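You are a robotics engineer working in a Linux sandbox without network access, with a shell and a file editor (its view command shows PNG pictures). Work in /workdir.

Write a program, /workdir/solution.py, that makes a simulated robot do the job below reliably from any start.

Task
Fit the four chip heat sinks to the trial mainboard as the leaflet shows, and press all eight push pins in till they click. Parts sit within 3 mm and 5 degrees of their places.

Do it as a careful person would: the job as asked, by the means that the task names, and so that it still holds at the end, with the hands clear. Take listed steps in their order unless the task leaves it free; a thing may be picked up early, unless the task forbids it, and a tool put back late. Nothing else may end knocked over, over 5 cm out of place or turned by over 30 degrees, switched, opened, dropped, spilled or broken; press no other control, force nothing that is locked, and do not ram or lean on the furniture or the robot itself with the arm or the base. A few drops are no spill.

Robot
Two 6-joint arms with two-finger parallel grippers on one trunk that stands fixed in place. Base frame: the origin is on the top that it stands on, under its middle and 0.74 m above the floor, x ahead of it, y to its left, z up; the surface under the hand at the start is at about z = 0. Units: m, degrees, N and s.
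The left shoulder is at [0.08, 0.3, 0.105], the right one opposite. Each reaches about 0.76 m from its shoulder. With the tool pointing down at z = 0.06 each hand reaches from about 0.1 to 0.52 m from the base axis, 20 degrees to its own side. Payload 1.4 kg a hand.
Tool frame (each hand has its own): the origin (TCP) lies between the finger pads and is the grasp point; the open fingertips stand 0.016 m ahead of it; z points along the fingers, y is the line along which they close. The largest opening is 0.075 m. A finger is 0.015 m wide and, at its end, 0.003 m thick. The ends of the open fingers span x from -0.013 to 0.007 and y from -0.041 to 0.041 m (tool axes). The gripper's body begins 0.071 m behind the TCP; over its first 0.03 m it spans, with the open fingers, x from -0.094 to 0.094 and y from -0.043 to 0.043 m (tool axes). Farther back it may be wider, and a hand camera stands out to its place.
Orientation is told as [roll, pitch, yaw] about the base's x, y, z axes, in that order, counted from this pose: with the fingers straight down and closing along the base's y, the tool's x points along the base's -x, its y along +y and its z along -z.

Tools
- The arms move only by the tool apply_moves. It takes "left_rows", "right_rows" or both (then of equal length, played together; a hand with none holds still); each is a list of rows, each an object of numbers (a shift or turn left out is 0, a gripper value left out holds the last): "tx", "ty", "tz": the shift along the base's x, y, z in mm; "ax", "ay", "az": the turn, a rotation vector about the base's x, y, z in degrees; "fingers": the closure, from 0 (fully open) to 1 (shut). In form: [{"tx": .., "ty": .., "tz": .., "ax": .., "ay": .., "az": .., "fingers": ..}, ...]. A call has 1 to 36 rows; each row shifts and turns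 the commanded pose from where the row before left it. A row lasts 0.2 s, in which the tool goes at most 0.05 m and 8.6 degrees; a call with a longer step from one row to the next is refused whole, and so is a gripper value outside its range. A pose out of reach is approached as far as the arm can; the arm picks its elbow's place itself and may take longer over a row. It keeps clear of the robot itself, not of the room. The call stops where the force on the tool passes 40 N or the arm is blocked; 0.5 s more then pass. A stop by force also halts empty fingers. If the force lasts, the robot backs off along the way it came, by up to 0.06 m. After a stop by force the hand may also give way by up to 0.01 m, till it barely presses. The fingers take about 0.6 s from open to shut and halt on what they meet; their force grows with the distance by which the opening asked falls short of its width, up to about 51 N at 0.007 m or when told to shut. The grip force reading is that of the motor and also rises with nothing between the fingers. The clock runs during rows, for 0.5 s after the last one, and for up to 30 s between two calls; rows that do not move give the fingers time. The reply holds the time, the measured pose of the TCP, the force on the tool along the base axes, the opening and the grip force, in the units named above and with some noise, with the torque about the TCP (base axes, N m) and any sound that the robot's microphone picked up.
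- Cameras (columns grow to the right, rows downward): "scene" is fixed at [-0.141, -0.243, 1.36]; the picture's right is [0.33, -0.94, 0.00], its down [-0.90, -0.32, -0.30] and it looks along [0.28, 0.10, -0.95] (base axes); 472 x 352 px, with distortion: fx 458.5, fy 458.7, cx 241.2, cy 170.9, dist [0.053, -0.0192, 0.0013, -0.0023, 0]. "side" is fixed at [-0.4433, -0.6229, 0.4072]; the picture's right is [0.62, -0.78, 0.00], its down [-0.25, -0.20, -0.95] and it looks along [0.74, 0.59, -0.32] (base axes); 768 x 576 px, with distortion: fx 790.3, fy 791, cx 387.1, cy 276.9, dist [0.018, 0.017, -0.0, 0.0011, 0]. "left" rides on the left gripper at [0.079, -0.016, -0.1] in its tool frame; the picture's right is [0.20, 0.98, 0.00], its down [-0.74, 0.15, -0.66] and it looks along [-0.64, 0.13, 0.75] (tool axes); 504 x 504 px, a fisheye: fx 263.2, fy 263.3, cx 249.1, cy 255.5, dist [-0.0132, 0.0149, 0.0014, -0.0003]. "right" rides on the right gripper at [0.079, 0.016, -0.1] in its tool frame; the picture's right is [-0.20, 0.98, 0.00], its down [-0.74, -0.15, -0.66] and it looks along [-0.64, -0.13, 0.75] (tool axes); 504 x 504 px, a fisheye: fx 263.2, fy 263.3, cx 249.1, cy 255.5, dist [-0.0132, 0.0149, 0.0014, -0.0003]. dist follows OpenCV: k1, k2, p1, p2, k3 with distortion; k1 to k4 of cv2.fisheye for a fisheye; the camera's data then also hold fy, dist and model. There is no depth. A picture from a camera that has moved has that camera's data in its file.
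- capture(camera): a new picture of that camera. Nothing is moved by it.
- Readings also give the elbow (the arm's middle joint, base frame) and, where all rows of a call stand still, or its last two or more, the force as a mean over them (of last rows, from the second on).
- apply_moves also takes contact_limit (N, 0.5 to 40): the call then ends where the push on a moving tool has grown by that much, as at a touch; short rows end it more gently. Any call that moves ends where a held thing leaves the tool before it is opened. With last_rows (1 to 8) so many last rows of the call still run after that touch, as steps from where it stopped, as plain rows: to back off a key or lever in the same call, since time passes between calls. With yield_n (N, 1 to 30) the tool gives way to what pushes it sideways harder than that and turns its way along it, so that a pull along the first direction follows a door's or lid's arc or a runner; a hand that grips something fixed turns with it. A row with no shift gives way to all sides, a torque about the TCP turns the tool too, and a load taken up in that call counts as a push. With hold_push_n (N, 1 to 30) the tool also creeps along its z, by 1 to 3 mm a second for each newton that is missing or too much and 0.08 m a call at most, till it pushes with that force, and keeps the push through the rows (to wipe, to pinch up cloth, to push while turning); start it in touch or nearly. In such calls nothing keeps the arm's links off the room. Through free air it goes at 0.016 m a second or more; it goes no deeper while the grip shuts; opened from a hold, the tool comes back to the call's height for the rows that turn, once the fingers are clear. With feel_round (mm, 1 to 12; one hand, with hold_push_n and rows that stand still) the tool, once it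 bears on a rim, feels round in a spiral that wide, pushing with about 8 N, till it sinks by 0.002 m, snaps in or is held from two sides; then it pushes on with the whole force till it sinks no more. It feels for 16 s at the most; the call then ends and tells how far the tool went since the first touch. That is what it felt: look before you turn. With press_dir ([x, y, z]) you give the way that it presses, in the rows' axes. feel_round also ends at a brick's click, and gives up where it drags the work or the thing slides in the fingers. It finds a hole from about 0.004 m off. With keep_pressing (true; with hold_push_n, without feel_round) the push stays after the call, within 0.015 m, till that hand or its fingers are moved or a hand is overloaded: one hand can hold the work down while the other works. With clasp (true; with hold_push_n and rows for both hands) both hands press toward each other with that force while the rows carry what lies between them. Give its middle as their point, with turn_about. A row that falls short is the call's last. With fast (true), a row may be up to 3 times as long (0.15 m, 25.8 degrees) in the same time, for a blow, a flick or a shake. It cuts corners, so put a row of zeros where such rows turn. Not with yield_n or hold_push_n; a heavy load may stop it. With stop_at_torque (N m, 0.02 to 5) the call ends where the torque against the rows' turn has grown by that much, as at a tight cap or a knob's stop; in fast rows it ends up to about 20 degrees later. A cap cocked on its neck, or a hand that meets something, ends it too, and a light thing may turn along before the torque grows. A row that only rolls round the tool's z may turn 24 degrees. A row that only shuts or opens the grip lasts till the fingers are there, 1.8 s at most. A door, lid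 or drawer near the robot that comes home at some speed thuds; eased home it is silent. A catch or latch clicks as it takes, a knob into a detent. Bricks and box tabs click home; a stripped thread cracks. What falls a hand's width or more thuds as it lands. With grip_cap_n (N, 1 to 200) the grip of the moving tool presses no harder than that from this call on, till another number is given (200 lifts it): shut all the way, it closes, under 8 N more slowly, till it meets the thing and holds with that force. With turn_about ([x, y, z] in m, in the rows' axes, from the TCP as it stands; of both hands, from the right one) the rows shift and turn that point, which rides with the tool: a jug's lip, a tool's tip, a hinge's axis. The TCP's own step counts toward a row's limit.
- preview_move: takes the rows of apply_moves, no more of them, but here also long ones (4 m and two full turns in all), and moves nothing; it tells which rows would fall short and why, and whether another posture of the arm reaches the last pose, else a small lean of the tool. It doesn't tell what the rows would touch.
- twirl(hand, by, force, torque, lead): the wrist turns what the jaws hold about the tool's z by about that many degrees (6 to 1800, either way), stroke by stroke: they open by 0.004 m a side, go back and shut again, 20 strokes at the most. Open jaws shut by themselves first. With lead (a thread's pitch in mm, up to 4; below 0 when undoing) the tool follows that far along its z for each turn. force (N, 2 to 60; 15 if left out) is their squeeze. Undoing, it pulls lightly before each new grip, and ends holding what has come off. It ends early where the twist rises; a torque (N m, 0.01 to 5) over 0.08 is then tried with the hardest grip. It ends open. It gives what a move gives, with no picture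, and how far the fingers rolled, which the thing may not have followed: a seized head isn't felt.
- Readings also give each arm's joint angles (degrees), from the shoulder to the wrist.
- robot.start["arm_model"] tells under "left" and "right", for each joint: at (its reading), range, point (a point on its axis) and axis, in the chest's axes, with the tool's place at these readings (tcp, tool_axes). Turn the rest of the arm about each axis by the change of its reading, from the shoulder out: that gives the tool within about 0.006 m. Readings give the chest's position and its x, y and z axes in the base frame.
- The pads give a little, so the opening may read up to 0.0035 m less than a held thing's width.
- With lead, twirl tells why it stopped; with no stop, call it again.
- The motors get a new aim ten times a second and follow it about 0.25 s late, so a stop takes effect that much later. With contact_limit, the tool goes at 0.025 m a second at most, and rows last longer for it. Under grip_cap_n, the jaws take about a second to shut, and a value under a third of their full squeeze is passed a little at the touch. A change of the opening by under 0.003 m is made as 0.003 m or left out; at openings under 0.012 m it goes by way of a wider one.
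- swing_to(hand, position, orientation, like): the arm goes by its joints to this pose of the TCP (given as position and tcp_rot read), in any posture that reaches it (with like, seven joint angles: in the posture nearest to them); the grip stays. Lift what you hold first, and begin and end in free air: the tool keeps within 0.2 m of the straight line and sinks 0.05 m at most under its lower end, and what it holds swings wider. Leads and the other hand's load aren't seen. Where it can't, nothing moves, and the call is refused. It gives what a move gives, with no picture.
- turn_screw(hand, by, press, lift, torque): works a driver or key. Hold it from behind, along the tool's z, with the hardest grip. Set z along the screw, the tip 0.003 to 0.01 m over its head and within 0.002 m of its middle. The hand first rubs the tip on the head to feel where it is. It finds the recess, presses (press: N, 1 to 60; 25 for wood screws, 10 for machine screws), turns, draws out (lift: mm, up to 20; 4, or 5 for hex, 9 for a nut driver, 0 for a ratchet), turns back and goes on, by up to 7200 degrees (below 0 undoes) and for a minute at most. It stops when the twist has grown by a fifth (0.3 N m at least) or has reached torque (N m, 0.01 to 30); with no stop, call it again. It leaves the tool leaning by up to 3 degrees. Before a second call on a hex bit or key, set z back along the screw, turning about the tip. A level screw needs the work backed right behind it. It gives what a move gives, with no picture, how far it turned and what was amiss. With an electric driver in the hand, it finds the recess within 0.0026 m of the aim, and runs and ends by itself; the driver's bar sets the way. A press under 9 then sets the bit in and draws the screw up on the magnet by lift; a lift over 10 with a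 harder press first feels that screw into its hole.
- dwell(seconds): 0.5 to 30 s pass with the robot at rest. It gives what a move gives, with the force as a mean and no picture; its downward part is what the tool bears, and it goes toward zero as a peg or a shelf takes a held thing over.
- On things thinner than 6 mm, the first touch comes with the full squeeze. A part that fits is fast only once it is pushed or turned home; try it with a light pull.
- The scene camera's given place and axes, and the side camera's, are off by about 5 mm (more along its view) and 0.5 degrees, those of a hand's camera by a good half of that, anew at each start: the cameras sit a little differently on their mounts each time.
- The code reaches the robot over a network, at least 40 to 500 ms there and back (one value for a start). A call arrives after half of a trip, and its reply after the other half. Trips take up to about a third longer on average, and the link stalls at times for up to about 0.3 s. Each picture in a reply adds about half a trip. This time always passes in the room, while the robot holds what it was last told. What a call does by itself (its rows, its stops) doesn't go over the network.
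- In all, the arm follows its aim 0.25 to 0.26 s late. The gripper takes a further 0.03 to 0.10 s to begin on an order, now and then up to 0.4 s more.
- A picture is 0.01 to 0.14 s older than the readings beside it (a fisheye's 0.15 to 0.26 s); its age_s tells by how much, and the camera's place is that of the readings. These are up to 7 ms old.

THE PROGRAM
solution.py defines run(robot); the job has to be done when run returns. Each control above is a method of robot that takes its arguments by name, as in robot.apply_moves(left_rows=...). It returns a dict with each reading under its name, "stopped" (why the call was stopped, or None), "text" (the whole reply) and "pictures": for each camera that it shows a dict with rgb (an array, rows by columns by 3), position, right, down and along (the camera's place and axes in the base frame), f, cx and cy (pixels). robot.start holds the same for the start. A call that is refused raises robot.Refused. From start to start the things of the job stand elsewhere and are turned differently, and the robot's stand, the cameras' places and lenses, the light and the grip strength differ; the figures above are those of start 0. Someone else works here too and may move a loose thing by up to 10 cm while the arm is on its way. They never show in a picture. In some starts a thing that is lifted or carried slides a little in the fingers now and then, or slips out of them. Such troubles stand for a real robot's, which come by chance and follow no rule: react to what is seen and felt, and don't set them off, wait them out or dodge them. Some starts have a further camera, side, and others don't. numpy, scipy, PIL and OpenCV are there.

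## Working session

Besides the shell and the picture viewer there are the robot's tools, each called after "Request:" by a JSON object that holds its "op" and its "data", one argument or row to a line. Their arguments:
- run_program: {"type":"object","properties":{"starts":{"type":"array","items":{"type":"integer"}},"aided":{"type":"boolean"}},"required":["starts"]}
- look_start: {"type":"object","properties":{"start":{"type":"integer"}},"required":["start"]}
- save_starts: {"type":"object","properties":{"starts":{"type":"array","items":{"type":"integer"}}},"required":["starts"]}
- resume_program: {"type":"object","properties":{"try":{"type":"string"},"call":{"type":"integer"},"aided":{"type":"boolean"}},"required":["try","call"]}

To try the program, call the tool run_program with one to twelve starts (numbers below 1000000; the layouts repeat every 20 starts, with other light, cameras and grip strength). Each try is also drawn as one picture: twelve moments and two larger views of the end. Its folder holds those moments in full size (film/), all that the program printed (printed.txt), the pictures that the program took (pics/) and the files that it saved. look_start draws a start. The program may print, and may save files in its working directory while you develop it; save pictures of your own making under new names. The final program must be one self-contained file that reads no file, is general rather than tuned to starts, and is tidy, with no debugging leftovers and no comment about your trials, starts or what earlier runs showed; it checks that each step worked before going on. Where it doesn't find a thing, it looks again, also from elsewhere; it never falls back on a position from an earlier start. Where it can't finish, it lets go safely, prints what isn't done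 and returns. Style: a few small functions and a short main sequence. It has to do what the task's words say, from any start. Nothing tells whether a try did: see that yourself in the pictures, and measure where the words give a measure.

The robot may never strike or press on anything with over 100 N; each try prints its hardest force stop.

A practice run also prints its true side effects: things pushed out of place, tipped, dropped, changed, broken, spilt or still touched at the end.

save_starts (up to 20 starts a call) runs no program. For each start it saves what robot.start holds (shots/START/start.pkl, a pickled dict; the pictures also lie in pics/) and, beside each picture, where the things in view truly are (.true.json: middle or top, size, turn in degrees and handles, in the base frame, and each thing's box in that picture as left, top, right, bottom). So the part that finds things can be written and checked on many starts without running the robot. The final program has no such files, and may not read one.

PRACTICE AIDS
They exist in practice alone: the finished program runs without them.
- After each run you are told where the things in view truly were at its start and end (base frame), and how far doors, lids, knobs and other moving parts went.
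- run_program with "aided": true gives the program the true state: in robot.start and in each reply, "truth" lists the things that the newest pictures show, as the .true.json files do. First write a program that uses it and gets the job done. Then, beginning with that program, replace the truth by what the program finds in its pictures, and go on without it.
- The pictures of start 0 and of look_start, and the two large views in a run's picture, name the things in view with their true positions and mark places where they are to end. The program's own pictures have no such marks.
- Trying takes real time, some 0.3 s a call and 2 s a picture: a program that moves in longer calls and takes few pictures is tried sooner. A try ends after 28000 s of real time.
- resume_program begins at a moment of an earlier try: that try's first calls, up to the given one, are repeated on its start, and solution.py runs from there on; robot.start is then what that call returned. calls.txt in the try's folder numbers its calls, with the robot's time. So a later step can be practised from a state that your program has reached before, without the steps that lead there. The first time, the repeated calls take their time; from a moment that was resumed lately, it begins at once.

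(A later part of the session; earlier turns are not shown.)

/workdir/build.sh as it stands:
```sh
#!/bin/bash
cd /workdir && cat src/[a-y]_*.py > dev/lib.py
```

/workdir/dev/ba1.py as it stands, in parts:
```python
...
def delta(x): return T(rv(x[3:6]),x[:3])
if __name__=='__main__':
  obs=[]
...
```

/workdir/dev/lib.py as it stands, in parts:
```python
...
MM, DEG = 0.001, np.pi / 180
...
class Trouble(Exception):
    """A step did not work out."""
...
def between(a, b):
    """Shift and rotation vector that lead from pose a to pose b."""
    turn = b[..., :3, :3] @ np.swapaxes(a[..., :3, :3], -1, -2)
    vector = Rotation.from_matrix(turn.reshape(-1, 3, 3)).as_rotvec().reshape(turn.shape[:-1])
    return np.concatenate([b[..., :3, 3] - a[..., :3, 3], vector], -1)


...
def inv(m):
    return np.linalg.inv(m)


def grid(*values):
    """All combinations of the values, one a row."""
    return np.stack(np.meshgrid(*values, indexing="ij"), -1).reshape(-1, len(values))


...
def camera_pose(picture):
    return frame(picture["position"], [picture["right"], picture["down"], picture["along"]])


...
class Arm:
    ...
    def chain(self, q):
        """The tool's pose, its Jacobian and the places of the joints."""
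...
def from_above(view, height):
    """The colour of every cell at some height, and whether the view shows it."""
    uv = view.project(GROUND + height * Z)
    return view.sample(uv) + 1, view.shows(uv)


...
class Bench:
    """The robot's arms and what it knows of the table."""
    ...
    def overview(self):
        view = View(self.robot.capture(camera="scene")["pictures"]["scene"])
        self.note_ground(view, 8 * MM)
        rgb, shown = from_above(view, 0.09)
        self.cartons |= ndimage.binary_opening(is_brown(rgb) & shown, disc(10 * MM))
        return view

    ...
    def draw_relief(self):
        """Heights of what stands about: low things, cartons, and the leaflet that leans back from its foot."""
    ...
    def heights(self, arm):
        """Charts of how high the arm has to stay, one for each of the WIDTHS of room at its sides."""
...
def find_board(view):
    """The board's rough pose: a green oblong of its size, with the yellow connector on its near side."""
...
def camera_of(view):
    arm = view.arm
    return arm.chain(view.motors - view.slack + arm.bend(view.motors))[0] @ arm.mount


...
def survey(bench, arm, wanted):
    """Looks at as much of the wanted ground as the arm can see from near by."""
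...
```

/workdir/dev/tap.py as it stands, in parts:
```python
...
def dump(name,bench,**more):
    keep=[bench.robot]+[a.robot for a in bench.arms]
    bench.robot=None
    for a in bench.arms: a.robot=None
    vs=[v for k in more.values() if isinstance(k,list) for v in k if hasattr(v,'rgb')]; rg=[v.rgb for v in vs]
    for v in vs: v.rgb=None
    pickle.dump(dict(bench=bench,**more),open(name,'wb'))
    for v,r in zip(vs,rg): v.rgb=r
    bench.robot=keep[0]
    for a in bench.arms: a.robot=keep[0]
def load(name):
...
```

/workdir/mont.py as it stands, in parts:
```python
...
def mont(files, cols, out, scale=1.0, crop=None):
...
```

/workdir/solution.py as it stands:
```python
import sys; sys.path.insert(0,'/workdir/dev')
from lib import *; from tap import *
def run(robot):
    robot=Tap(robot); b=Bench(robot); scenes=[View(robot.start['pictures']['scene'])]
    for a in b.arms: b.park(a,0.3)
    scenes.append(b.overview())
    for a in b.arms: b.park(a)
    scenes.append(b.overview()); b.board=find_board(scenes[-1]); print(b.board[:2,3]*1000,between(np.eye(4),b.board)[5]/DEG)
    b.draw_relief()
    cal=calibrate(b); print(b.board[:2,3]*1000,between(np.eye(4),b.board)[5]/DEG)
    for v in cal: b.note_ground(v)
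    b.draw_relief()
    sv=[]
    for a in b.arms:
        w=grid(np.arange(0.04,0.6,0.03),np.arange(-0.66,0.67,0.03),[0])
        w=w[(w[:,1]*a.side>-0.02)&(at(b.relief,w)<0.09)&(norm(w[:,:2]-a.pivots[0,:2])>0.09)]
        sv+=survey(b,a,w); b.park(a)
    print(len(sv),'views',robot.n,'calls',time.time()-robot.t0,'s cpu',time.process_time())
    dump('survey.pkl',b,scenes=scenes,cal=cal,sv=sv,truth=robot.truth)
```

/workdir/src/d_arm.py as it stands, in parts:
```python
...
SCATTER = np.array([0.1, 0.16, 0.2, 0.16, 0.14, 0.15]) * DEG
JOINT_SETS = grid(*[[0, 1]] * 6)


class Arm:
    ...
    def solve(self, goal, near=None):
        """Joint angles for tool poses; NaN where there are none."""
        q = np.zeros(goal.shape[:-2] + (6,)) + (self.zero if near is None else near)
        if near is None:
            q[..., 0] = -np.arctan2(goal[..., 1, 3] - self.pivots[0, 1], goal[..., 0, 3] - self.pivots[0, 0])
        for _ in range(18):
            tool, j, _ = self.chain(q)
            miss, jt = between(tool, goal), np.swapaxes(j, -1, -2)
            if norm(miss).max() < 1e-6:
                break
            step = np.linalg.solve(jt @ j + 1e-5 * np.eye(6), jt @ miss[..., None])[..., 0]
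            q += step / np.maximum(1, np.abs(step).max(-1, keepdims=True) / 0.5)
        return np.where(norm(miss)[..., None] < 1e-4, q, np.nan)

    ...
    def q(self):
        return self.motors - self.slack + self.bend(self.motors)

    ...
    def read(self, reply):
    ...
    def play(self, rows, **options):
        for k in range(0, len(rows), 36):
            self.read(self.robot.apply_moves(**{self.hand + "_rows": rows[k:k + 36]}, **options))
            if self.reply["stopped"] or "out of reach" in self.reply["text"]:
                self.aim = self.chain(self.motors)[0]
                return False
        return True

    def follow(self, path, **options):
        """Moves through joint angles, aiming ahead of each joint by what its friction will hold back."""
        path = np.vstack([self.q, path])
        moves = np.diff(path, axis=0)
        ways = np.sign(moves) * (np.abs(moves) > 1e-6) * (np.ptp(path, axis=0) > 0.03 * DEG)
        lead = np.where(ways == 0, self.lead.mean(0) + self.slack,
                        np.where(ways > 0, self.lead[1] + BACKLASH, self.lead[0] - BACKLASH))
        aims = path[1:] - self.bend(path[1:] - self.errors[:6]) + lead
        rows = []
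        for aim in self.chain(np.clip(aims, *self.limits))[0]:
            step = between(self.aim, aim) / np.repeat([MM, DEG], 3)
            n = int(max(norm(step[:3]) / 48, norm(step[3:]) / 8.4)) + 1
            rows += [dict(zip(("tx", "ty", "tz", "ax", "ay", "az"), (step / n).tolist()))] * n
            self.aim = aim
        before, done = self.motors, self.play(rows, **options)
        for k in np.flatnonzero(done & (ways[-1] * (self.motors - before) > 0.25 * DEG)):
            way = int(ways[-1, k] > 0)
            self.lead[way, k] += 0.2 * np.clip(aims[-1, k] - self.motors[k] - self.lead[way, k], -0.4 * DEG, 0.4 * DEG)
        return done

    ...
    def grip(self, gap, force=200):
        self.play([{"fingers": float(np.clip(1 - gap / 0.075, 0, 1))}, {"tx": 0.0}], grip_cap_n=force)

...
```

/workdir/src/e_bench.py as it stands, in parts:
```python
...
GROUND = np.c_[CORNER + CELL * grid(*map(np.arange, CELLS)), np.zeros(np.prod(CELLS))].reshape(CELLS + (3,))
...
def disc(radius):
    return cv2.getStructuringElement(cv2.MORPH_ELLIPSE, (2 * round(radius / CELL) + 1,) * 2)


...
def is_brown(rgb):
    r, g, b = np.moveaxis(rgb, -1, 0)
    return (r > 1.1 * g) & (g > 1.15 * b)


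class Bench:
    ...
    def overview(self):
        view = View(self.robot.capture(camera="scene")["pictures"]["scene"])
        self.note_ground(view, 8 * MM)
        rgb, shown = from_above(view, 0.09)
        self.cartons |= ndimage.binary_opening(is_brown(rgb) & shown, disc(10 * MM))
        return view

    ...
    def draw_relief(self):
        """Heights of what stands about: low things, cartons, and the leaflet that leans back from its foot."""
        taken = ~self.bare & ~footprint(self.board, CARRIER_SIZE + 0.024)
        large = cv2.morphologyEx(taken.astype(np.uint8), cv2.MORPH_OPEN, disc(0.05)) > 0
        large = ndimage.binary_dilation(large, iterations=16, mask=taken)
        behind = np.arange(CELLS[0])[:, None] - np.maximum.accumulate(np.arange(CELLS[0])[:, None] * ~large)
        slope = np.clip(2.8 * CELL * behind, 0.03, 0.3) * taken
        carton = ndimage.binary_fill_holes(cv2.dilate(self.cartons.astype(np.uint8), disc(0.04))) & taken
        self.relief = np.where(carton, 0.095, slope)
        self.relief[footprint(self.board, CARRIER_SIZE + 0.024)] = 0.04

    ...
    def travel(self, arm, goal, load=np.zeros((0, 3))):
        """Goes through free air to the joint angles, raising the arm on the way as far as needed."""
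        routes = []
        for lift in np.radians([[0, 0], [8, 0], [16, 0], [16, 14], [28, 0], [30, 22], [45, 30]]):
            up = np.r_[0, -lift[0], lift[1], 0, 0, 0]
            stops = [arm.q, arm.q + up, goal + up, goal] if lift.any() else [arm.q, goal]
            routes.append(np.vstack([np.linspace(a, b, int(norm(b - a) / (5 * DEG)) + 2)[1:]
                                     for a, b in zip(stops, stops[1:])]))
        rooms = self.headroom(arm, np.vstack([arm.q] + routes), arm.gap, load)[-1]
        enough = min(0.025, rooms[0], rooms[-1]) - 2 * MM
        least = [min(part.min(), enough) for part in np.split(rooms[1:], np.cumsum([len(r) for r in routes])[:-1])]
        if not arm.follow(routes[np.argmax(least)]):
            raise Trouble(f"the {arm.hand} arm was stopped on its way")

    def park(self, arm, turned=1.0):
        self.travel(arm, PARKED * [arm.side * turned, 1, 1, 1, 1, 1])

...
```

Request:
{"op": "run_program", "data": {
  "starts": [0],
  "aided": true
}}

```text
start 0: the program crashed; ended at 58 s after 27 calls; force stops 0; side effects: none; picture: runs/012_start0/film.png
truly, at the start (base frame, m): chip heat sink middle [0.396, 0.153, 0.013], turned 8.0 degrees; chip heat sink middle [0.203, 0.183, 0.009], turned -162.0 degrees; chip heat sink middle [0.372, 0.257, 0.012], turned -73.0 degrees; chip heat sink middle [0.184, 0.016, 0.008], turned 129.0 degrees; push pin middle [0.3, -0.411, 0.004], turned 80.0 degrees; push pin middle [0.268, -0.121, 0.011], turned -170.0 degrees; push pin middle [0.173, -0.417, 0.004], turned 114.0 degrees; push pin middle [0.219, -0.079, 0.004], turned -164.0 degrees; push pin middle [0.452, -0.029, 0.011], turned -84.0 degrees; push pin middle [0.479, -0.202, 0.004], turned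 -40.0 degrees; push pin middle [0.272, -0.221, 0.004], turned -63.0 degrees; push pin middle [0.157, -0.091, 0.004], turned -47.0 degrees; carton middle [0.48, 0.475, 0.045], turned 0.0 degrees; carton middle [0.48, -0.555, 0.045], turned 0.0 degrees; trial mainboard leaflet middle [0.607, 0.068, 0.133], turned -95.0 degrees; carton middle [0.48, 0.705, 0.045], turned 0.0 degrees
truly, at the end (base frame, m): chip heat sink middle [0.396, 0.153, 0.013], turned 8.0 degrees; chip heat sink middle [0.203, 0.183, 0.009], turned -162.0 degrees; chip heat sink middle [0.372, 0.257, 0.012], turned -73.0 degrees; chip heat sink middle [0.184, 0.016, 0.008], turned 129.0 degrees; push pin middle [0.3, -0.411, 0.004], turned 80.0 degrees; push pin middle [0.268, -0.121, 0.011], turned -170.0 degrees; push pin middle [0.173, -0.417, 0.004], turned 114.0 degrees; push pin middle [0.219, -0.079, 0.004], turned -164.0 degrees; push pin middle [0.452, -0.029, 0.011], turned -84.0 degrees; push pin middle [0.479, -0.202, 0.004], turned -40.0 degrees; push pin middle [0.272, -0.221, 0.004], turned -63.0 degrees; push pin middle [0.157, -0.091, 0.004], turned -47.0 degrees; trial mainboard leaflet middle [0.607, 0.068, 0.133], turned -95.0 degrees
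[360. -51.] 5.7286839722640526e-11
Traceback (most recent call last):
  File "solution.py", line 10, in run
    cal=calibrate(b); print(b.board[:2,3]*1000,between(np.eye(4),b.board)[5]/DEG)
  File "/workdir/dev/lib.py", line 636, in calibrate
    own = board_views(bench, arm, 10)
  File "/workdir/dev/lib.py", line 626, in board_views
    bench.travel(arm, posture)
    ~~~~~~~~~~~~^^^^^^^^^^^^^^
  File "/workdir/dev/lib.py", line 540, in travel
    raise Trouble(f"the {arm.hand} arm was stopped on its way")
lib.Trouble: the left arm was stopped on its way
```

```bash
cd /workdir && tail -n 6 runs/012_start0/tap.txt | cut -c1-700
```

```text
22 apply_moves {'left_rows': 2, 'grip_cap_n': 200} None [0.3328, 0.2146, 0.1412] [2.7, 0.5, 0.5] 0.0 37.2 []
23 apply_moves {'left_rows': 13} None [0.3582, 0.1162, 0.1587] [0.7, 0.9, -0.3] 0.0 37.6 []
24 capture {'camera': 'left'} None None None None None 
25 apply_moves {'left_rows': 2, 'grip_cap_n': 200} None [0.3594, 0.1156, 0.1596] [-1.7, 2.3, -2.0] 0.075 0.0 []
26 apply_moves {'left_rows': 36} None [0.3414, -0.0031, 0.3321] [-2.4, 4.3, -5.8] 0.075 0.0 ['the right forearm leant on something, up to 6 N']
27 apply_moves {'left_rows': 8} None [0.3791, -0.0579, 0.1536] [-2.1, 1.8, -0.9] 0.075 0.0 ['left hand out of reach, approached as far as the arm can: row 8 (row 8: the arm would meet the other arm; short by 0.035 m and 4.0 degrees)']
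```

View /workdir/runs/012_start0/film.png

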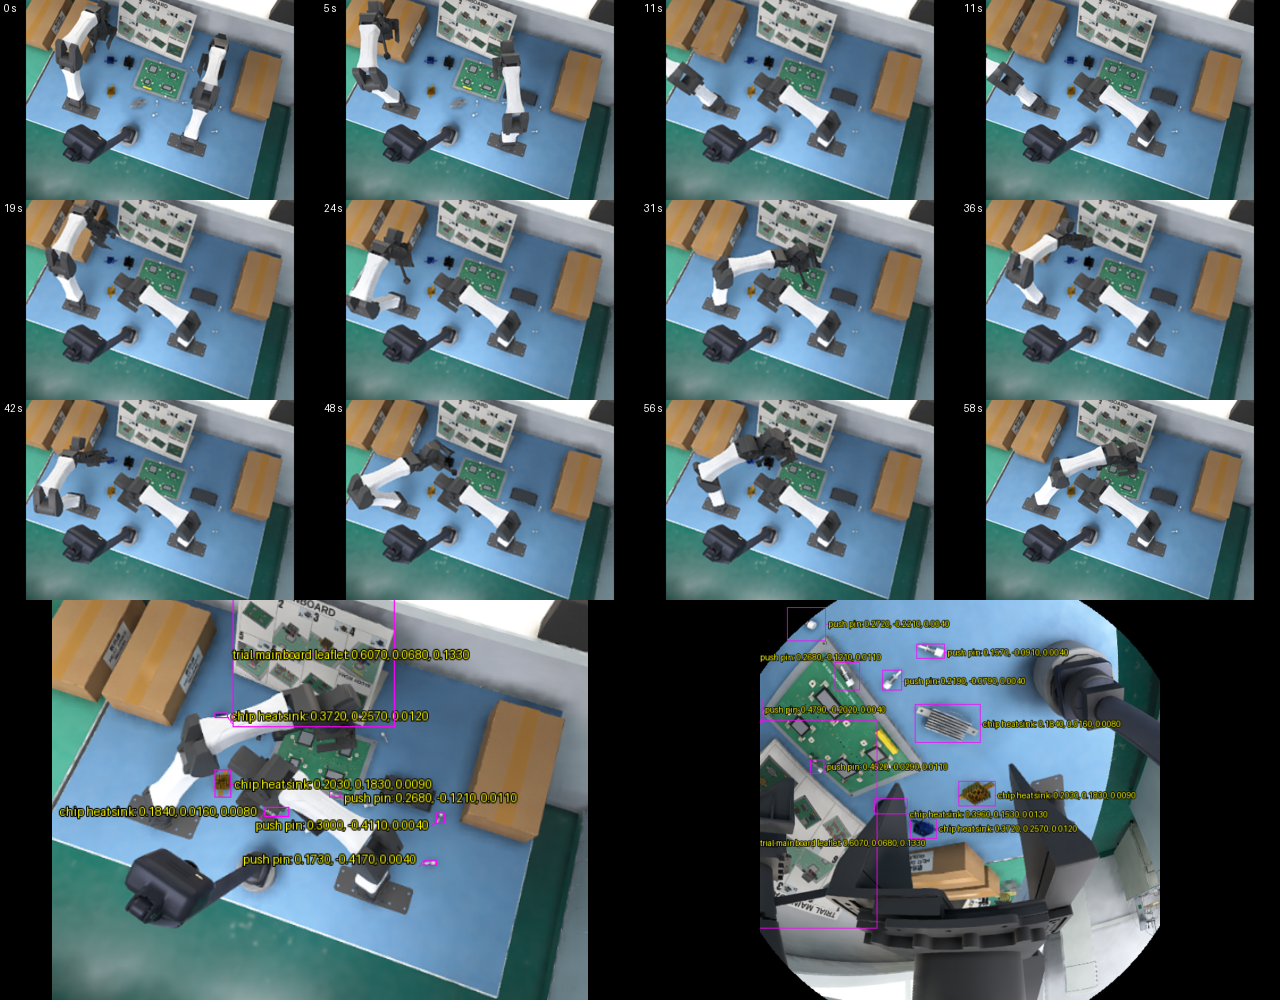

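```bash
cd /workdir/src && python3 - <<'E'
s=open('d_arm.py').read()
s=s.replace('''            q[..., 0] = -np.arctan2(goal[..., 1, 3] - self.pivots[0, 1], goal[..., 0, 3] - self.pivots[0, 0])
''','''            out = goal[..., :3, 3] - self.pivots[0]
            q[..., 0] = self.axes[0, 2] * np.arctan2(out[..., 1], out[..., 0])
''')
open('d_arm.py','w').write(s)
s=open('e_bench.py').read()
s=s.replace("PARKED * [arm.side * turned, 1, 1, 1, 1, 1]","PARKED * [turned, 1, 1, 1, 1, 1]")
s=s.replace('''        if not arm.follow(routes[np.argmax(least)]):
''','''        if max(least) < min(enough, 0):
            raise Trouble(f"the {arm.hand} arm finds no free way")
        if not arm.follow(routes[np.argmax(least)]):
''')
open('e_bench.py','w').write(s)
E
cd /workdir && ./build.sh; python3 -c "
import pickle;print(pickle.load(open('shots/0/start.pkl','rb'))['arm_model']['right'])"
```

```text
{'at': [0.44, 25.56, 0.0, 73.51, 81.67, 89.61, 0.65], 'range': [[-148.0, 173.0], [-88.0, 118.0], [0.0, 0.0], [2.0, 175.0], [-88.0, 88.0], [2.0, 178.0], [-118.0, 118.0]], 'point': [[0.06, -0.3, -0.0409], [0.08, -0.2998, 0.0], [0.08, -0.2998, 0.0], [0.1939, -0.2989, 0.2382], [0.4453, -0.297, 0.2588], [0.4838, -0.2967, 0.1843], [0.4439, -0.2968, 0.1495]], 'axis': [[0.0, 0.0, 1.0], [-0.0077, 1.0, 0.0], [0.0, 0.0, 0.0], [-0.0077, 1.0, 0.0], [-0.0077, 1.0, 0.0], [-0.9999, -0.0077, 0.0131], [-0.0131, 0.0067, -0.9999]], 'slides': [False, False, False, False, False, False, False], 'tcp': [0.3981, -0.2958, 0.0191], 'tool_axes': [[-0.9999, 0.0036, 0.0132], [0.0037, 1.0, 0.0067], [-0.0131, 0.0067, -0.9999]]}
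```

Request:
{"op": "run_program", "data": {
  "starts": [0],
  "aided": true
}}

```text
start 0: the program crashed; ended at 78 s after 37 calls; force stops 0; side effects: none; picture: runs/013_start0/film.png
truly, at the start (base frame, m): chip heat sink middle [0.396, 0.153, 0.013], turned 8.0 degrees; chip heat sink middle [0.203, 0.183, 0.009], turned -162.0 degrees; chip heat sink middle [0.372, 0.257, 0.012], turned -73.0 degrees; chip heat sink middle [0.184, 0.016, 0.008], turned 129.0 degrees; push pin middle [0.3, -0.411, 0.004], turned 80.0 degrees; push pin middle [0.268, -0.121, 0.011], turned -170.0 degrees; push pin middle [0.173, -0.417, 0.004], turned 114.0 degrees; push pin middle [0.219, -0.079, 0.004], turned -164.0 degrees; push pin middle [0.452, -0.029, 0.011], turned -84.0 degrees; push pin middle [0.479, -0.202, 0.004], turned -40.0 degrees; push pin middle [0.272, -0.221, 0.004], turned -63.0 degrees; push pin middle [0.157, -0.091, 0.004], turned -47.0 degrees; carton middle [0.48, 0.475, 0.045], turned 0.0 degrees; carton middle [0.48, -0.555, 0.045], turned 0.0 degrees; trial mainboard leaflet middle [0.607, 0.068, 0.133], turned -95.0 degrees; carton middle [0.48, 0.705, 0.045], turned 0.0 degrees
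truly, at the end (base frame, m): chip heat sink middle [0.396, 0.153, 0.013], turned 8.0 degrees; chip heat sink middle [0.203, 0.183, 0.009], turned -162.0 degrees; chip heat sink middle [0.372, 0.257, 0.012], turned -73.0 degrees; chip heat sink middle [0.184, 0.016, 0.008], turned 129.0 degrees; push pin middle [0.3, -0.411, 0.004], turned 80.0 degrees; push pin middle [0.268, -0.121, 0.011], turned -170.0 degrees; push pin middle [0.173, -0.417, 0.004], turned 114.0 degrees; push pin middle [0.219, -0.079, 0.004], turned -164.0 degrees; push pin middle [0.452, -0.029, 0.011], turned -84.0 degrees; push pin middle [0.479, -0.202, 0.004], turned -40.0 degrees; push pin middle [0.272, -0.221, 0.004], turned -63.0 degrees; push pin middle [0.157, -0.091, 0.004], turned -47.0 degrees; carton middle [0.48, -0.555, 0.045], turned 0.0 degrees; carton middle [0.48, 0.475, 0.045], turned 0.0 degrees; carton middle [0.48, 0.705, 0.045], turned 0.0 degrees; fin pack middle [0.285, 0.925, 0.01], turned -90.0 degrees
[359. -51.] 5.7286839722640526e-11
fingers 0.6722222222222223
Traceback (most recent call last):
  File "solution.py", line 10, in run
    cal=calibrate(b); print(b.board[:2,3]*1000,between(np.eye(4),b.board)[5]/DEG)
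  File "/workdir/dev/lib.py", line 645, in calibrate
    adjust(bench, mounts)
    ~~~~~~^^^^^^^^^^^^^^^
  File "/workdir/dev/lib.py", line 609, in adjust
    x = x - np.linalg.solve(weighted @ j, weighted @ r)
            ~~~~~~~~~~~~~~~^^^^^^^^^^^^^^^^^^^^^^^^^^^^
numpy.linalg.LinAlgError: Singular matrix
```

```bash
cd /workdir/src && python3 - <<'E'
s=open('f_calibrate.py').read()
s=s.replace("x = x - np.linalg.solve(weighted @ j, weighted @ r)","x = x - np.linalg.solve(weighted @ j + np.eye(len(x)), weighted @ r)")
open('f_calibrate.py','w').write(s)
E
cd /workdir && ./build.sh; wc -l src/*
```

```text
   89 src/a_geometry.py
  122 src/b_pictures.py
   52 src/c_shapes.py
  162 src/d_arm.py
  144 src/e_bench.py
  112 src/f_calibrate.py
  681 total
```

Request:
{"op": "run_program", "data": {
  "starts": [0],
  "aided": true
}}

```text
start 0: the program crashed; ended at 148 s after 68 calls; force stops 0; side effects: none; picture: runs/014_start0/film.png
truly, at the start (base frame, m): chip heat sink middle [0.396, 0.153, 0.013], turned 8.0 degrees; chip heat sink middle [0.203, 0.183, 0.009], turned -162.0 degrees; chip heat sink middle [0.372, 0.257, 0.012], turned -73.0 degrees; chip heat sink middle [0.184, 0.016, 0.008], turned 129.0 degrees; push pin middle [0.3, -0.411, 0.004], turned 80.0 degrees; push pin middle [0.268, -0.121, 0.011], turned -170.0 degrees; push pin middle [0.173, -0.417, 0.004], turned 114.0 degrees; push pin middle [0.219, -0.079, 0.004], turned -164.0 degrees; push pin middle [0.452, -0.029, 0.011], turned -84.0 degrees; push pin middle [0.479, -0.202, 0.004], turned -40.0 degrees; push pin middle [0.272, -0.221, 0.004], turned -63.0 degrees; push pin middle [0.157, -0.091, 0.004], turned -47.0 degrees; carton middle [0.48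, 0.475, 0.045], turned 0.0 degrees; carton middle [0.48, -0.555, 0.045], turned 0.0 degrees; trial mainboard leaflet middle [0.607, 0.068, 0.133], turned -95.0 degrees; carton middle [0.48, 0.705, 0.045], turned 0.0 degrees
truly, at the end (base frame, m): chip heat sink middle [0.396, 0.153, 0.013], turned 8.0 degrees; chip heat sink middle [0.203, 0.183, 0.009], turned -162.0 degrees; chip heat sink middle [0.372, 0.257, 0.012], turned -73.0 degrees; chip heat sink middle [0.184, 0.016, 0.008], turned 129.0 degrees; push pin middle [0.3, -0.411, 0.004], turned 80.0 degrees; push pin middle [0.268, -0.121, 0.011], turned -170.0 degrees; push pin middle [0.173, -0.417, 0.004], turned 114.0 degrees; push pin middle [0.219, -0.079, 0.004], turned -164.0 degrees; push pin middle [0.452, -0.029, 0.011], turned -84.0 degrees; push pin middle [0.479, -0.202, 0.004], turned -40.0 degrees; push pin middle [0.272, -0.221, 0.004], turned -63.0 degrees; push pin middle [0.157, -0.091, 0.004], turned -47.0 degrees; trial mainboard leaflet middle [0.607, 0.068, 0.133], turned -95.0 degrees; carton middle [0.48, 0.475, 0.045], turned 0.0 degrees; carton middle [0.48, 0.705, 0.045], turned 0.0 degrees; fin pack middle [0.285, 0.925, 0.01], turned -90.0 degrees
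[359. -50.] 5.7286839722640526e-11
fingers 0.6074074074074074
1.0 0.99 0.87 0.93 0.98 0.97 0.91 0.93 0.94 0.94 rms 1.526573680929048
Traceback (most recent call last):
  File "solution.py", line 10, in run
    cal=calibrate(b); print(b.board[:2,3]*1000,between(np.eye(4),b.board)[5]/DEG)
  File "/workdir/dev/lib.py", line 639, in calibrate
    own = board_views(bench, arm, 10)
  File "/workdir/dev/lib.py", line 631, in board_views
    bench.park(arm)
    ~~~~~~~~~~^^^^^
  File "/workdir/dev/lib.py", line 546, in park
    self.travel(arm, PARKED * [turned, 1, 1, 1, 1, 1])
    ~~~~~~~~~~~^^^^^^^^^^^^^^^^^^^^^^^^^^^^^^^^^^^^^^^
  File "/workdir/dev/lib.py", line 541, in travel
    raise Trouble(f"the {arm.hand} arm finds no free way")
lib.Trouble: the right arm finds no free way
```

```bash
cd /workdir && ls runs/014_start0/pics | grep scene; cat > dev/t1.py <<'E'
import sys; sys.path+=['/workdir/dev','/workdir']
from lib import *; from tap import *; from mont import mont; import json,glob
def pic(f):
    p=json.load(open(f[:-4]+'.json')); p['rgb']=cv2.imread(f)[...,::-1].copy(); return p
class R: pass
def showmap(b,arm=None):
    h=b.relief if arm is None else b.heights(arm)[-1]
    im=cv2.applyColorMap((np.sqrt(np.clip(h/0.3,0,1))*255).astype(np.uint8),cv2.COLORMAP_JET)
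    return im[::-1,::-1].copy()
if __name__=='__main__':
    r=R(); r.start=pickle.load(open('shots/0/start.pkl','rb')); b=Bench(r); ims=[]
    for f in sorted(glob.glob('runs/014_start0/pics/*_scene.png'))[1:]:
        r.capture=lambda camera:{'pictures':{'scene':pic(f)}}; v=b.overview(); ims.append(from_above(v,0)[0][::-1,::-1,::-1].clip(0,255).astype(np.uint8))
    b.board=find_board(v); b.draw_relief(); ims+=[showmap(b),np.repeat(b.bare[::-1,::-1,None],3,2).astype(np.uint8)*255]
    mont(ims,2,'tmp/a.png')
E
python3 dev/t1.py
```

```text
000_scene.json
000_scene.png
003_scene.json
003_scene.png
007_scene.json
007_scene.png
```

View /workdir/tmp/a.png

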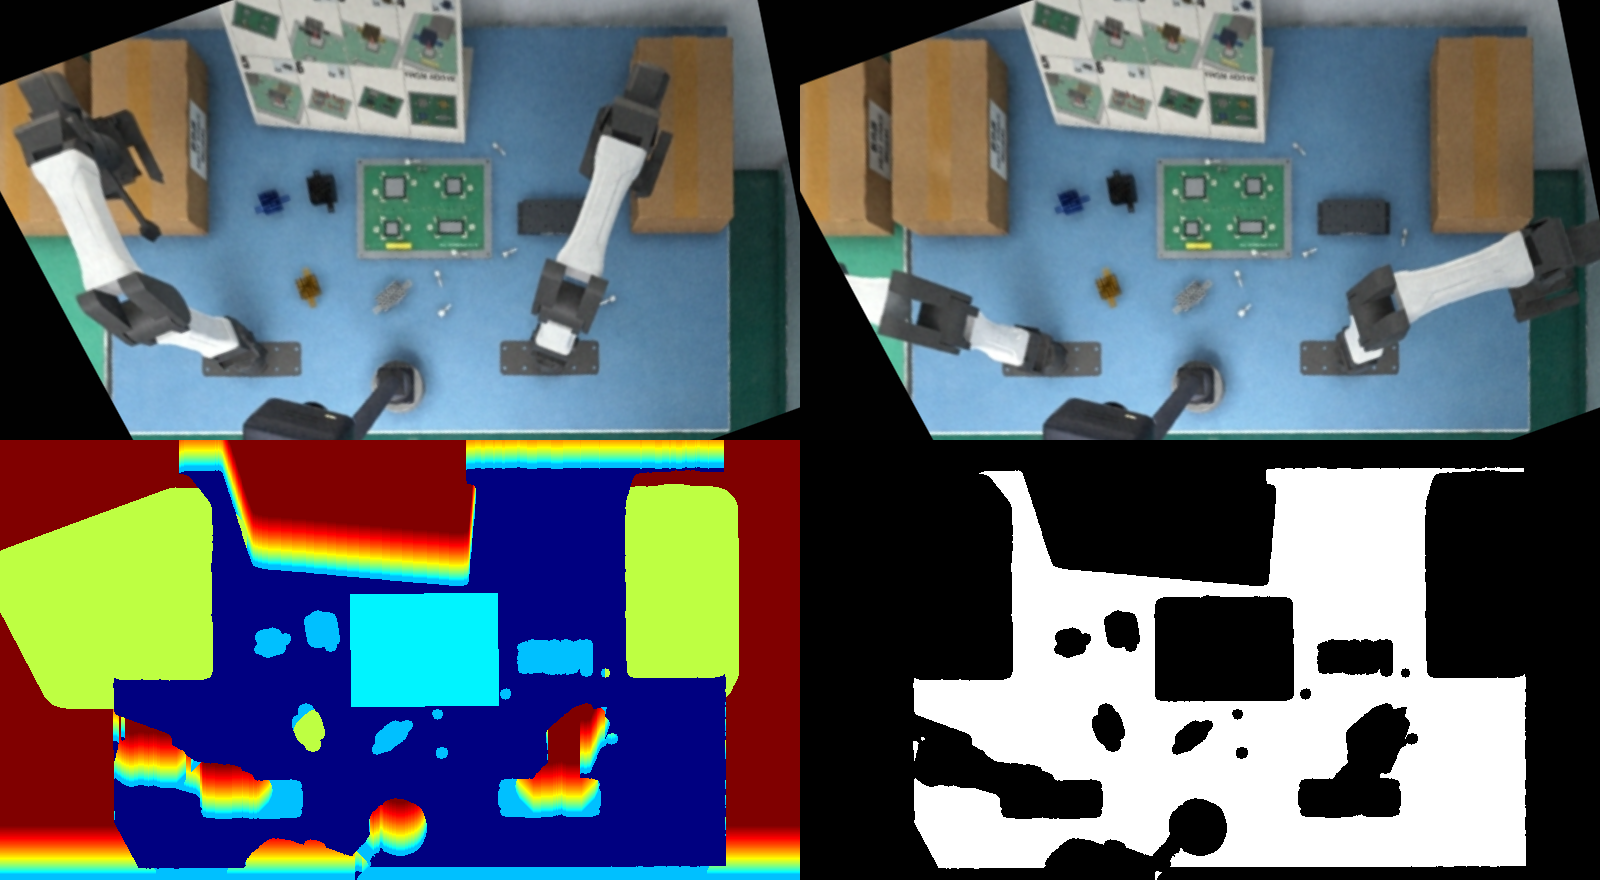

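```bash
cd /workdir/src && python3 - <<'E'
s=open('e_bench.py').read()
s=s.replace('''ndimage.binary_opening(is_brown(rgb) & shown, disc(10 * MM))''','''cv2.morphologyEx((is_brown(rgb) & shown).astype(np.uint8), cv2.MORPH_OPEN, disc(0.035)) > 0''')
s=s.replace('''iterations=16, mask=taken)''','''iterations=16, mask=taken) & (GROUND[..., 0] > self.board[0, 3])''')
open('e_bench.py','w').write(s)
E
cd /workdir && ./build.sh
```

```text
(no output)
```

Request:
{"op": "run_program", "data": {
  "starts": [0,12],
  "aided": true
}}

```text
start 0: the program ran to its end; ended at 295 s after 118 calls; force stops 0; side effects: none; picture: runs/015_start0/film.png
truly, at the start (base frame, m): chip heat sink middle [0.396, 0.153, 0.013], turned 8.0 degrees; chip heat sink middle [0.203, 0.183, 0.009], turned -162.0 degrees; chip heat sink middle [0.372, 0.257, 0.012], turned -73.0 degrees; chip heat sink middle [0.184, 0.016, 0.008], turned 129.0 degrees; push pin middle [0.3, -0.411, 0.004], turned 80.0 degrees; push pin middle [0.268, -0.121, 0.011], turned -170.0 degrees; push pin middle [0.173, -0.417, 0.004], turned 114.0 degrees; push pin middle [0.219, -0.079, 0.004], turned -164.0 degrees; push pin middle [0.452, -0.029, 0.011], turned -84.0 degrees; push pin middle [0.479, -0.202, 0.004], turned -40.0 degrees; push pin middle [0.272, -0.221, 0.004], turned -63.0 degrees; push pin middle [0.157, -0.091, 0.004], turned -47.0 degrees; carton middle [0.48, 0.475, 0.045], turned 0.0 degrees; carton middle [0.48, -0.555, 0.045], turned 0.0 degrees; trial mainboard leaflet middle [0.607, 0.068, 0.133], turned -95.0 degrees; carton middle [0.48, 0.705, 0.045], turned 0.0 degrees
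truly, at the end (base frame, m): chip heat sink middle [0.396, 0.153, 0.013], turned 8.0 degrees; chip heat sink middle [0.203, 0.183, 0.009], turned -162.0 degrees; chip heat sink middle [0.372, 0.257, 0.012], turned -73.0 degrees; chip heat sink middle [0.184, 0.016, 0.008], turned 129.0 degrees; push pin middle [0.3, -0.411, 0.004], turned 80.0 degrees; push pin middle [0.268, -0.121, 0.011], turned -170.0 degrees; push pin middle [0.173, -0.417, 0.004], turned 114.0 degrees; push pin middle [0.219, -0.079, 0.004], turned -164.0 degrees; push pin middle [0.452, -0.029, 0.011], turned -84.0 degrees; push pin middle [0.479, -0.202, 0.004], turned -40.0 degrees; push pin middle [0.272, -0.221, 0.004], turned -63.0 degrees; push pin middle [0.157, -0.091, 0.004], turned -47.0 degrees; carton middle [0.48, -0.555, 0.045], turned 0.0 degrees; carton middle [0.48, 0.475, 0.045], turned 0.0 degrees; carton middle [0.48, 0.705, 0.045], turned 0.0 degrees; fin pack middle [0.285, 0.925, 0.01], turned -90.0 degrees
[359. -51.] 5.7286839722640526e-11
fingers 0.6555555555555556
0.99 0.86 0.87 0.98 0.96 0.99 0.97 0.99 0.94 0.98 rms 1.3835226849979758
fingers 0.6481481481481481
0.97 1.0 0.95 0.96 0.92 0.94 0.91 0.99 0.95 0.96 rms 2.498838762015088
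[352.96 -60.37] -1.8467463724844133
22 views 118 calls 158.58481621742249 s cpu 30.913936313

start 12: the program ran to its end; ended at 270 s after 121 calls; force stops 0; side effects: none; picture: runs/015_start12/film.png
truly, at the start (base frame, m): chip heat sink middle [0.369, -0.029, 0.013], turned -32.0 degrees; chip heat sink middle [0.498, 0.097, 0.009], turned -177.0 degrees; chip heat sink middle [0.171, -0.182, 0.012], turned 166.0 degrees; chip heat sink middle [0.176, -0.041, 0.008], turned 152.0 degrees; push pin middle [0.251, -0.421, 0.004], turned -74.0 degrees; push pin middle [0.216, -0.373, 0.004], turned 137.0 degrees; push pin middle [0.419, -0.392, 0.007], turned -119.0 degrees; push pin middle [0.494, -0.383, 0.004], turned -58.0 degrees; push pin middle [0.264, -0.477, 0.004], turned 27.0 degrees; push pin middle [0.291, -0.625, 0.004], turned 92.0 degrees; push pin middle [0.503, -0.236, 0.004], turned -5.0 degrees; push pin middle [0.31, -0.418, 0.004], turned 10.0 degrees; carton middle [0.48, 0.275, 0.045], turned 0.0 degrees; trial mainboard leaflet middle [0.624, -0.24, 0.133], turned -90.0 degrees; carton middle [0.48, 0.505, 0.045], turned 0.0 degrees; slide-on fan middle [0.468, 0.72, 0.042], turned -90.0 degrees
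truly, at the end (base frame, m): chip heat sink middle [0.369, -0.029, 0.013], turned -32.0 degrees; chip heat sink middle [0.498, 0.097, 0.009], turned -177.0 degrees; chip heat sink middle [0.171, -0.182, 0.012], turned 166.0 degrees; chip heat sink middle [0.176, -0.041, 0.008], turned 152.0 degrees; push pin middle [0.251, -0.421, 0.004], turned -74.0 degrees; push pin middle [0.216, -0.373, 0.004], turned 137.0 degrees; push pin middle [0.419, -0.392, 0.007], turned -119.0 degrees; push pin middle [0.494, -0.383, 0.004], turned -58.0 degrees; push pin middle [0.264, -0.477, 0.004], turned 27.0 degrees; push pin middle [0.291, -0.625, 0.004], turned 92.0 degrees; push pin middle [0.503, -0.236, 0.004], turned -5.0 degrees; push pin middle [0.31, -0.418, 0.004], turned 10.0 degrees; fin pack middle [0.285, 0.725, 0.01], turned -90.0 degrees; fin pack middle [0.285, 0.845, 0.01], turned -90.0 degrees; carton middle [0.48, 0.505, 0.045], turned 0.0 degrees; slide-on fan middle [0.468, 0.72, 0.042], turned -90.0 degrees
[ 369. -247.] 5.7286839722640526e-11
fingers 0.6981481481481482
0.9 0.63 0.99 0.51 0.82 0.92 0.8 0.87 0.81 0.99 rms 1.608626770616747
fingers 0.6222222222222222
0.99 0.97 1.0 0.99 0.94 0.9 0.97 0.99 0.98 0.99 rms 1.9453340311339744
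[ 367.38 -240.23] 1.8105029703805857
24 views 121 calls 154.79966807365417 s cpu 32.634778237
```

```bash
cd /workdir; ls -l --time-style=full-iso runs/015_start*/{solution.py,tap.txt,film.png,survey.pkl} | cut -c24-; cat > dev/t2.py <<'E'
import sys; sys.path+=['/workdir/dev','/workdir']
from lib import *; from tap import *
for f in sys.argv[1:]:
    d=load(f); b=d['bench']
    for a in b.arms:
        print(a.hand,(a.errors[:12]/DEG),a.errors[12:15]*1000,a.errors[15:]/DEG)
        for v,seen,w in b.sightings:
            if v.arm is a:
                e=between(np.eye(4),inv(camera_of(v))@b.board@inv(seen)); print('  ',(v.motors/DEG).round(),e[:3]*1000,e[3:]/DEG,(w@e).round(1))
E
python3 dev/t2.py runs/015_start0/survey.pkl
```

```text
t  1324795 1970-01-01 00:00:00.000000000 +0000 runs/015_start0/film.png
t      961 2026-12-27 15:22:43.469093887 +0000 runs/015_start0/solution.py
t 50031850 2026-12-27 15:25:23.200143891 +0000 runs/015_start0/survey.pkl
t     9806 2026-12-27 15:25:23.145213455 +0000 runs/015_start0/tap.txt
t  1214096 1970-01-01 00:00:00.000000000 +0000 runs/015_start12/film.png
t      961 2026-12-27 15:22:42.787650183 +0000 runs/015_start12/solution.py
t 52075393 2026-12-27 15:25:18.844144087 +0000 runs/015_start12/survey.pkl
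t    10045 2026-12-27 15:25:18.733739526 +0000 runs/015_start12/tap.txt
left [ 2.63  0.17 -1.97 -0.37  2.13 -1.54  0.   -0.04  0.02 -0.03  0.01 -0.  ] [ 0.09  0.44 -3.18] [-0.05  0.48  0.13]
   [ 12. -20. 128.  51.  55.  94.] [ 1.55 -0.44 -0.21] [ 0.01 -0.16 -0.19] [ 1.  -0.5 -0.5  0.9  0.7 -0.8]
   [ 46. -33. 124.  62.  99.  98.] [ 0.09 -1.77 -1.28] [-0.28 -0.01 -0.03] [ 0.1 -1.5 -0.4  0.7 -0.2  0. ]
   [ 71.  10.  88.  56. 122.  81.] [-1.02 -3.8  -0.66] [-0.64  0.12  0.66] [-1.  -3.5 -0.7 -0.8  0.2  4.3]
   [30. 26. 88. 54. 58. 75.] [-0.17 -0.36 -0.61] [-0.47  0.16 -0.1 ] [-0.2 -0.4 -1.3 -3.7  1.6 -1.1]
   [42. 46. 35. 77. 90.  1.] [-2.43  0.78 -0.13] [-0.16  0.34  0.35] [-2.5  0.9  0.4 -2.5 -0.3  0.3]
   [39. 22. 66. 60. 99. -2.] [-2.33 -0.13 -1.15] [-0.26  0.25  0.27] [-1.7 -0.5  0.8 -0.6 -0.5 -0.5]
   [ 89.  38.  49.  76. 125. -51.] [-2.76  0.71  3.13] [0.48 0.06 0.59] [-1.1  1.1  1.4  0.9 -1.5  1.2]
   [ 61.  10.  93.  46.  94. -69.] [-1.07  0.39  0.25] [0.09 0.01 0.19] [-1.   0.4  0.1  0.2 -1.2 -0.2]
   [ 62. -25. 125.  56.  97. -96.] [0.24 1.15 0.86] [ 0.11 -0.03  0.09] [ 0.2  1.1  1.1 -1.2 -0.4  1.1]
   [  52.   23.   65.   79.   73. -105.] [ 0.77 -0.24 -0.43] [ 0.14  0.1  -0.21] [ 0.7 -0.1 -0.6  2.3  1.9 -0.7]
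right [-1.43 -0.09 -1.66  3.81  1.94 -1.78  0.   -0.02  0.09  0.07 -0.07 -0.  ] [ 2.89 -0.83  3.7 ] [ 0.17  0.28 -0.16]
   [ -9.  12. 108.  67.  57.  27.] [ 0.07 -2.2  -0.38] [-0.25  0.2   0.03] [ 0.1 -3.8  0.9  0.8  1.5 -0.2]
   [ 2. 29. 71. 81. 57. 41.] [ 1.12 -0.52 -1.05] [-0.3   0.04 -0.11] [ 0.9 -0.9 -1.2 -1.4  1.7  0.4]
   [35. 20. 79. 74. 97. 68.] [ 0.91 -2.25 -2.16] [-0.55 -0.2  -0.03] [ 1.4 -3.2 -3.7  0.3 -0.5 -0.1]
   [ 23. -33. 131.  56.  77.  90.] [-0.54 -1.41 -0.37] [-0.27  0.06  0.06] [-0.6 -1.4  0.1 -0.5 -0.2 -0.2]
   [45. 52. 31. 79. 85. -6.] [ 0.81 -6.36 -2.11] [ 1.08 -0.48 -0.35] [ 0.8 -7.6  2.3 24.7 -3.6 -1.2]
   [ 44.  15.  92.  39.  74. -51.] [ 1.24  0.05 -0.77] [ 0.03 -0.31 -0.44] [ 1.5 -0.1 -1.1  1.  -0.3 -2.4]
   [ 26.  36.  61.  77.  69. -75.] [ 1.26  0.71 -0.46] [-0.01 -0.29 -0.17] [ 2.   0.2 -0.3 -1.  -0.8  0.3]
   [  79.   21.   90.   75.  120. -102.] [-1.53  2.56  1.53] [0.54 0.19 0.22] [-1.7  2.7 -0.4 -0.2 -0.1  0.5]
   [  27.  -23.  114.   52.   72. -105.] [1.25 2.02 0.55] [ 0.25 -0.19 -0.27] [ 1.   1.4  0.5 -0.6 -0.8 -0.1]
   [ 80. -35. 128.  73. 116. -84.] [1.2  3.65 2.28] [ 0.72  0.16 -0.08] [0.9 3.3 0.1 0.5 4.  0.7]
```

```bash
cd /workdir && cat > dev/t3.py <<'E'
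import sys; sys.path+=['/workdir/dev','/workdir']
from lib import *; from tap import *
d=load(sys.argv[1]); b=d['bench']
for v in d['cal']:
    a=v.arm; e=between(a.chain(v.motors)[0]@a.given_mount,camera_pose(v.lens)); print(a.hand,e[:3]*1000,e[3:]/DEG,v.lens.get('age_s'))
print(v.lens.keys())
E
python3 dev/t3.py runs/015_start0/survey.pkl
```

```text
left [ 0.09 -1.23  0.67] [0.04 0.03 0.02] 0.2
left [-0.04 -0.95 -0.02] [-0.06  0.03  0.01] 0.208
left [ 0.35 -0.53 -0.37] [-0.    0.1  -0.01] 0.196
left [-0.   -0.49 -0.  ] [-0.   -0.04  0.09] 0.192
left [ 0.38  0.15 -0.1 ] [ 0.03  0.03 -0.06] 0.186
left [ 0.69  0.38 -0.74] [ 0.01 -0.    0.06] 0.185
left [ 1.46 -0.08  0.28] [0.   0.03 0.07] 0.186
left [ 1.47 -0.18  0.23] [0.05 0.1  0.03] 0.192
left [ 1.45 -0.42  0.31] [-0.03  0.07  0.01] 0.21
left [ 1.29 -0.41  0.02] [ 0.01 -0.02  0.09] 0.196
right [-0.18 -0.5  -0.65] [0.08 0.03 0.04] 0.204
right [0.44 0.11 0.14] [ 0.03  0.15 -0.13] 0.203
right [-0.14 -0.49 -0.06] [0.01 0.04 0.03] 0.19
right [-0.14 -0.76 -0.25] [ 0.05  0.01 -0.  ] 0.186
right [-0.34  0.36 -0.57] [-0.13  0.24  0.03] 0.2
right [-0.67  0.42 -0.02] [ 0.06  0.   -0.02] 0.185
right [-0.84 -0.19 -0.15] [-0.03  0.09  0.07] 0.182
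right [-1.13 -0.57 -0.62] [-0.01  0.06  0.01] 0.187
right [-1.53  0.17 -0.07] [-0.01 -0.05 -0.08] 0.207
right [-1.29  0.11 -0.63] [-0.02  0.04  0.05] 0.189
dict_keys(['position', 'right', 'down', 'along', 'f', 'cx', 'cy', 'fy', 'dist', 'model', 'age_s', 'rgb'])
```

```bash
cd /workdir/src && python3 - <<'E'
s=open('d_arm.py').read()
s=s.replace("before, done = self.motors, self.play(rows, **options)","before, done = self.motors, self.play(rows + STILL * rest, **options)")
s=s.replace("def follow(self, path, **options):","def follow(self, path, rest=2, **options):")
s=s.replace('JOINT_SETS = grid(*[[0, 1]] * 6)\n','JOINT_SETS = grid(*[[0, 1]] * 6)\nSTILL = [{"tx": 0.0}]\n')
s=s.replace('''[{"fingers": float(np.clip(1 - gap / 0.075, 0, 1))}, {"tx": 0.0}]''','''[{"fingers": float(np.clip(1 - gap / 0.075, 0, 1))}] + STILL''')
open('d_arm.py','w').write(s)
E
cd /workdir && ./build.sh && python3 - <<'E'
s=open('dev/tap.py').read()
s=s.replace("    for v in vs: v.rgb=None\n","    for v in vs: v.rgb=None\n    for v,_,_ in bench.sightings: v.rgb=v.rgb\n")
open('dev/tap.py','w').write(s)
E
python3 - <<'E'
import sys; sys.path+=['/workdir/dev','/workdir']
import pickle
from lib import *
d=pickle.load(open('/workdir/runs/015_start0/survey.pkl','rb'))
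for k in d: print(k,len(pickle.dumps(d[k]))/1e6)
E
df -h /workdir | tail -1
```

```text
bench 25.405532
scenes 1.996004
cal 21.874865
sv 23.908718
truth 0.261086
/dev/vda        252G  2.1G   80G   3% /
```

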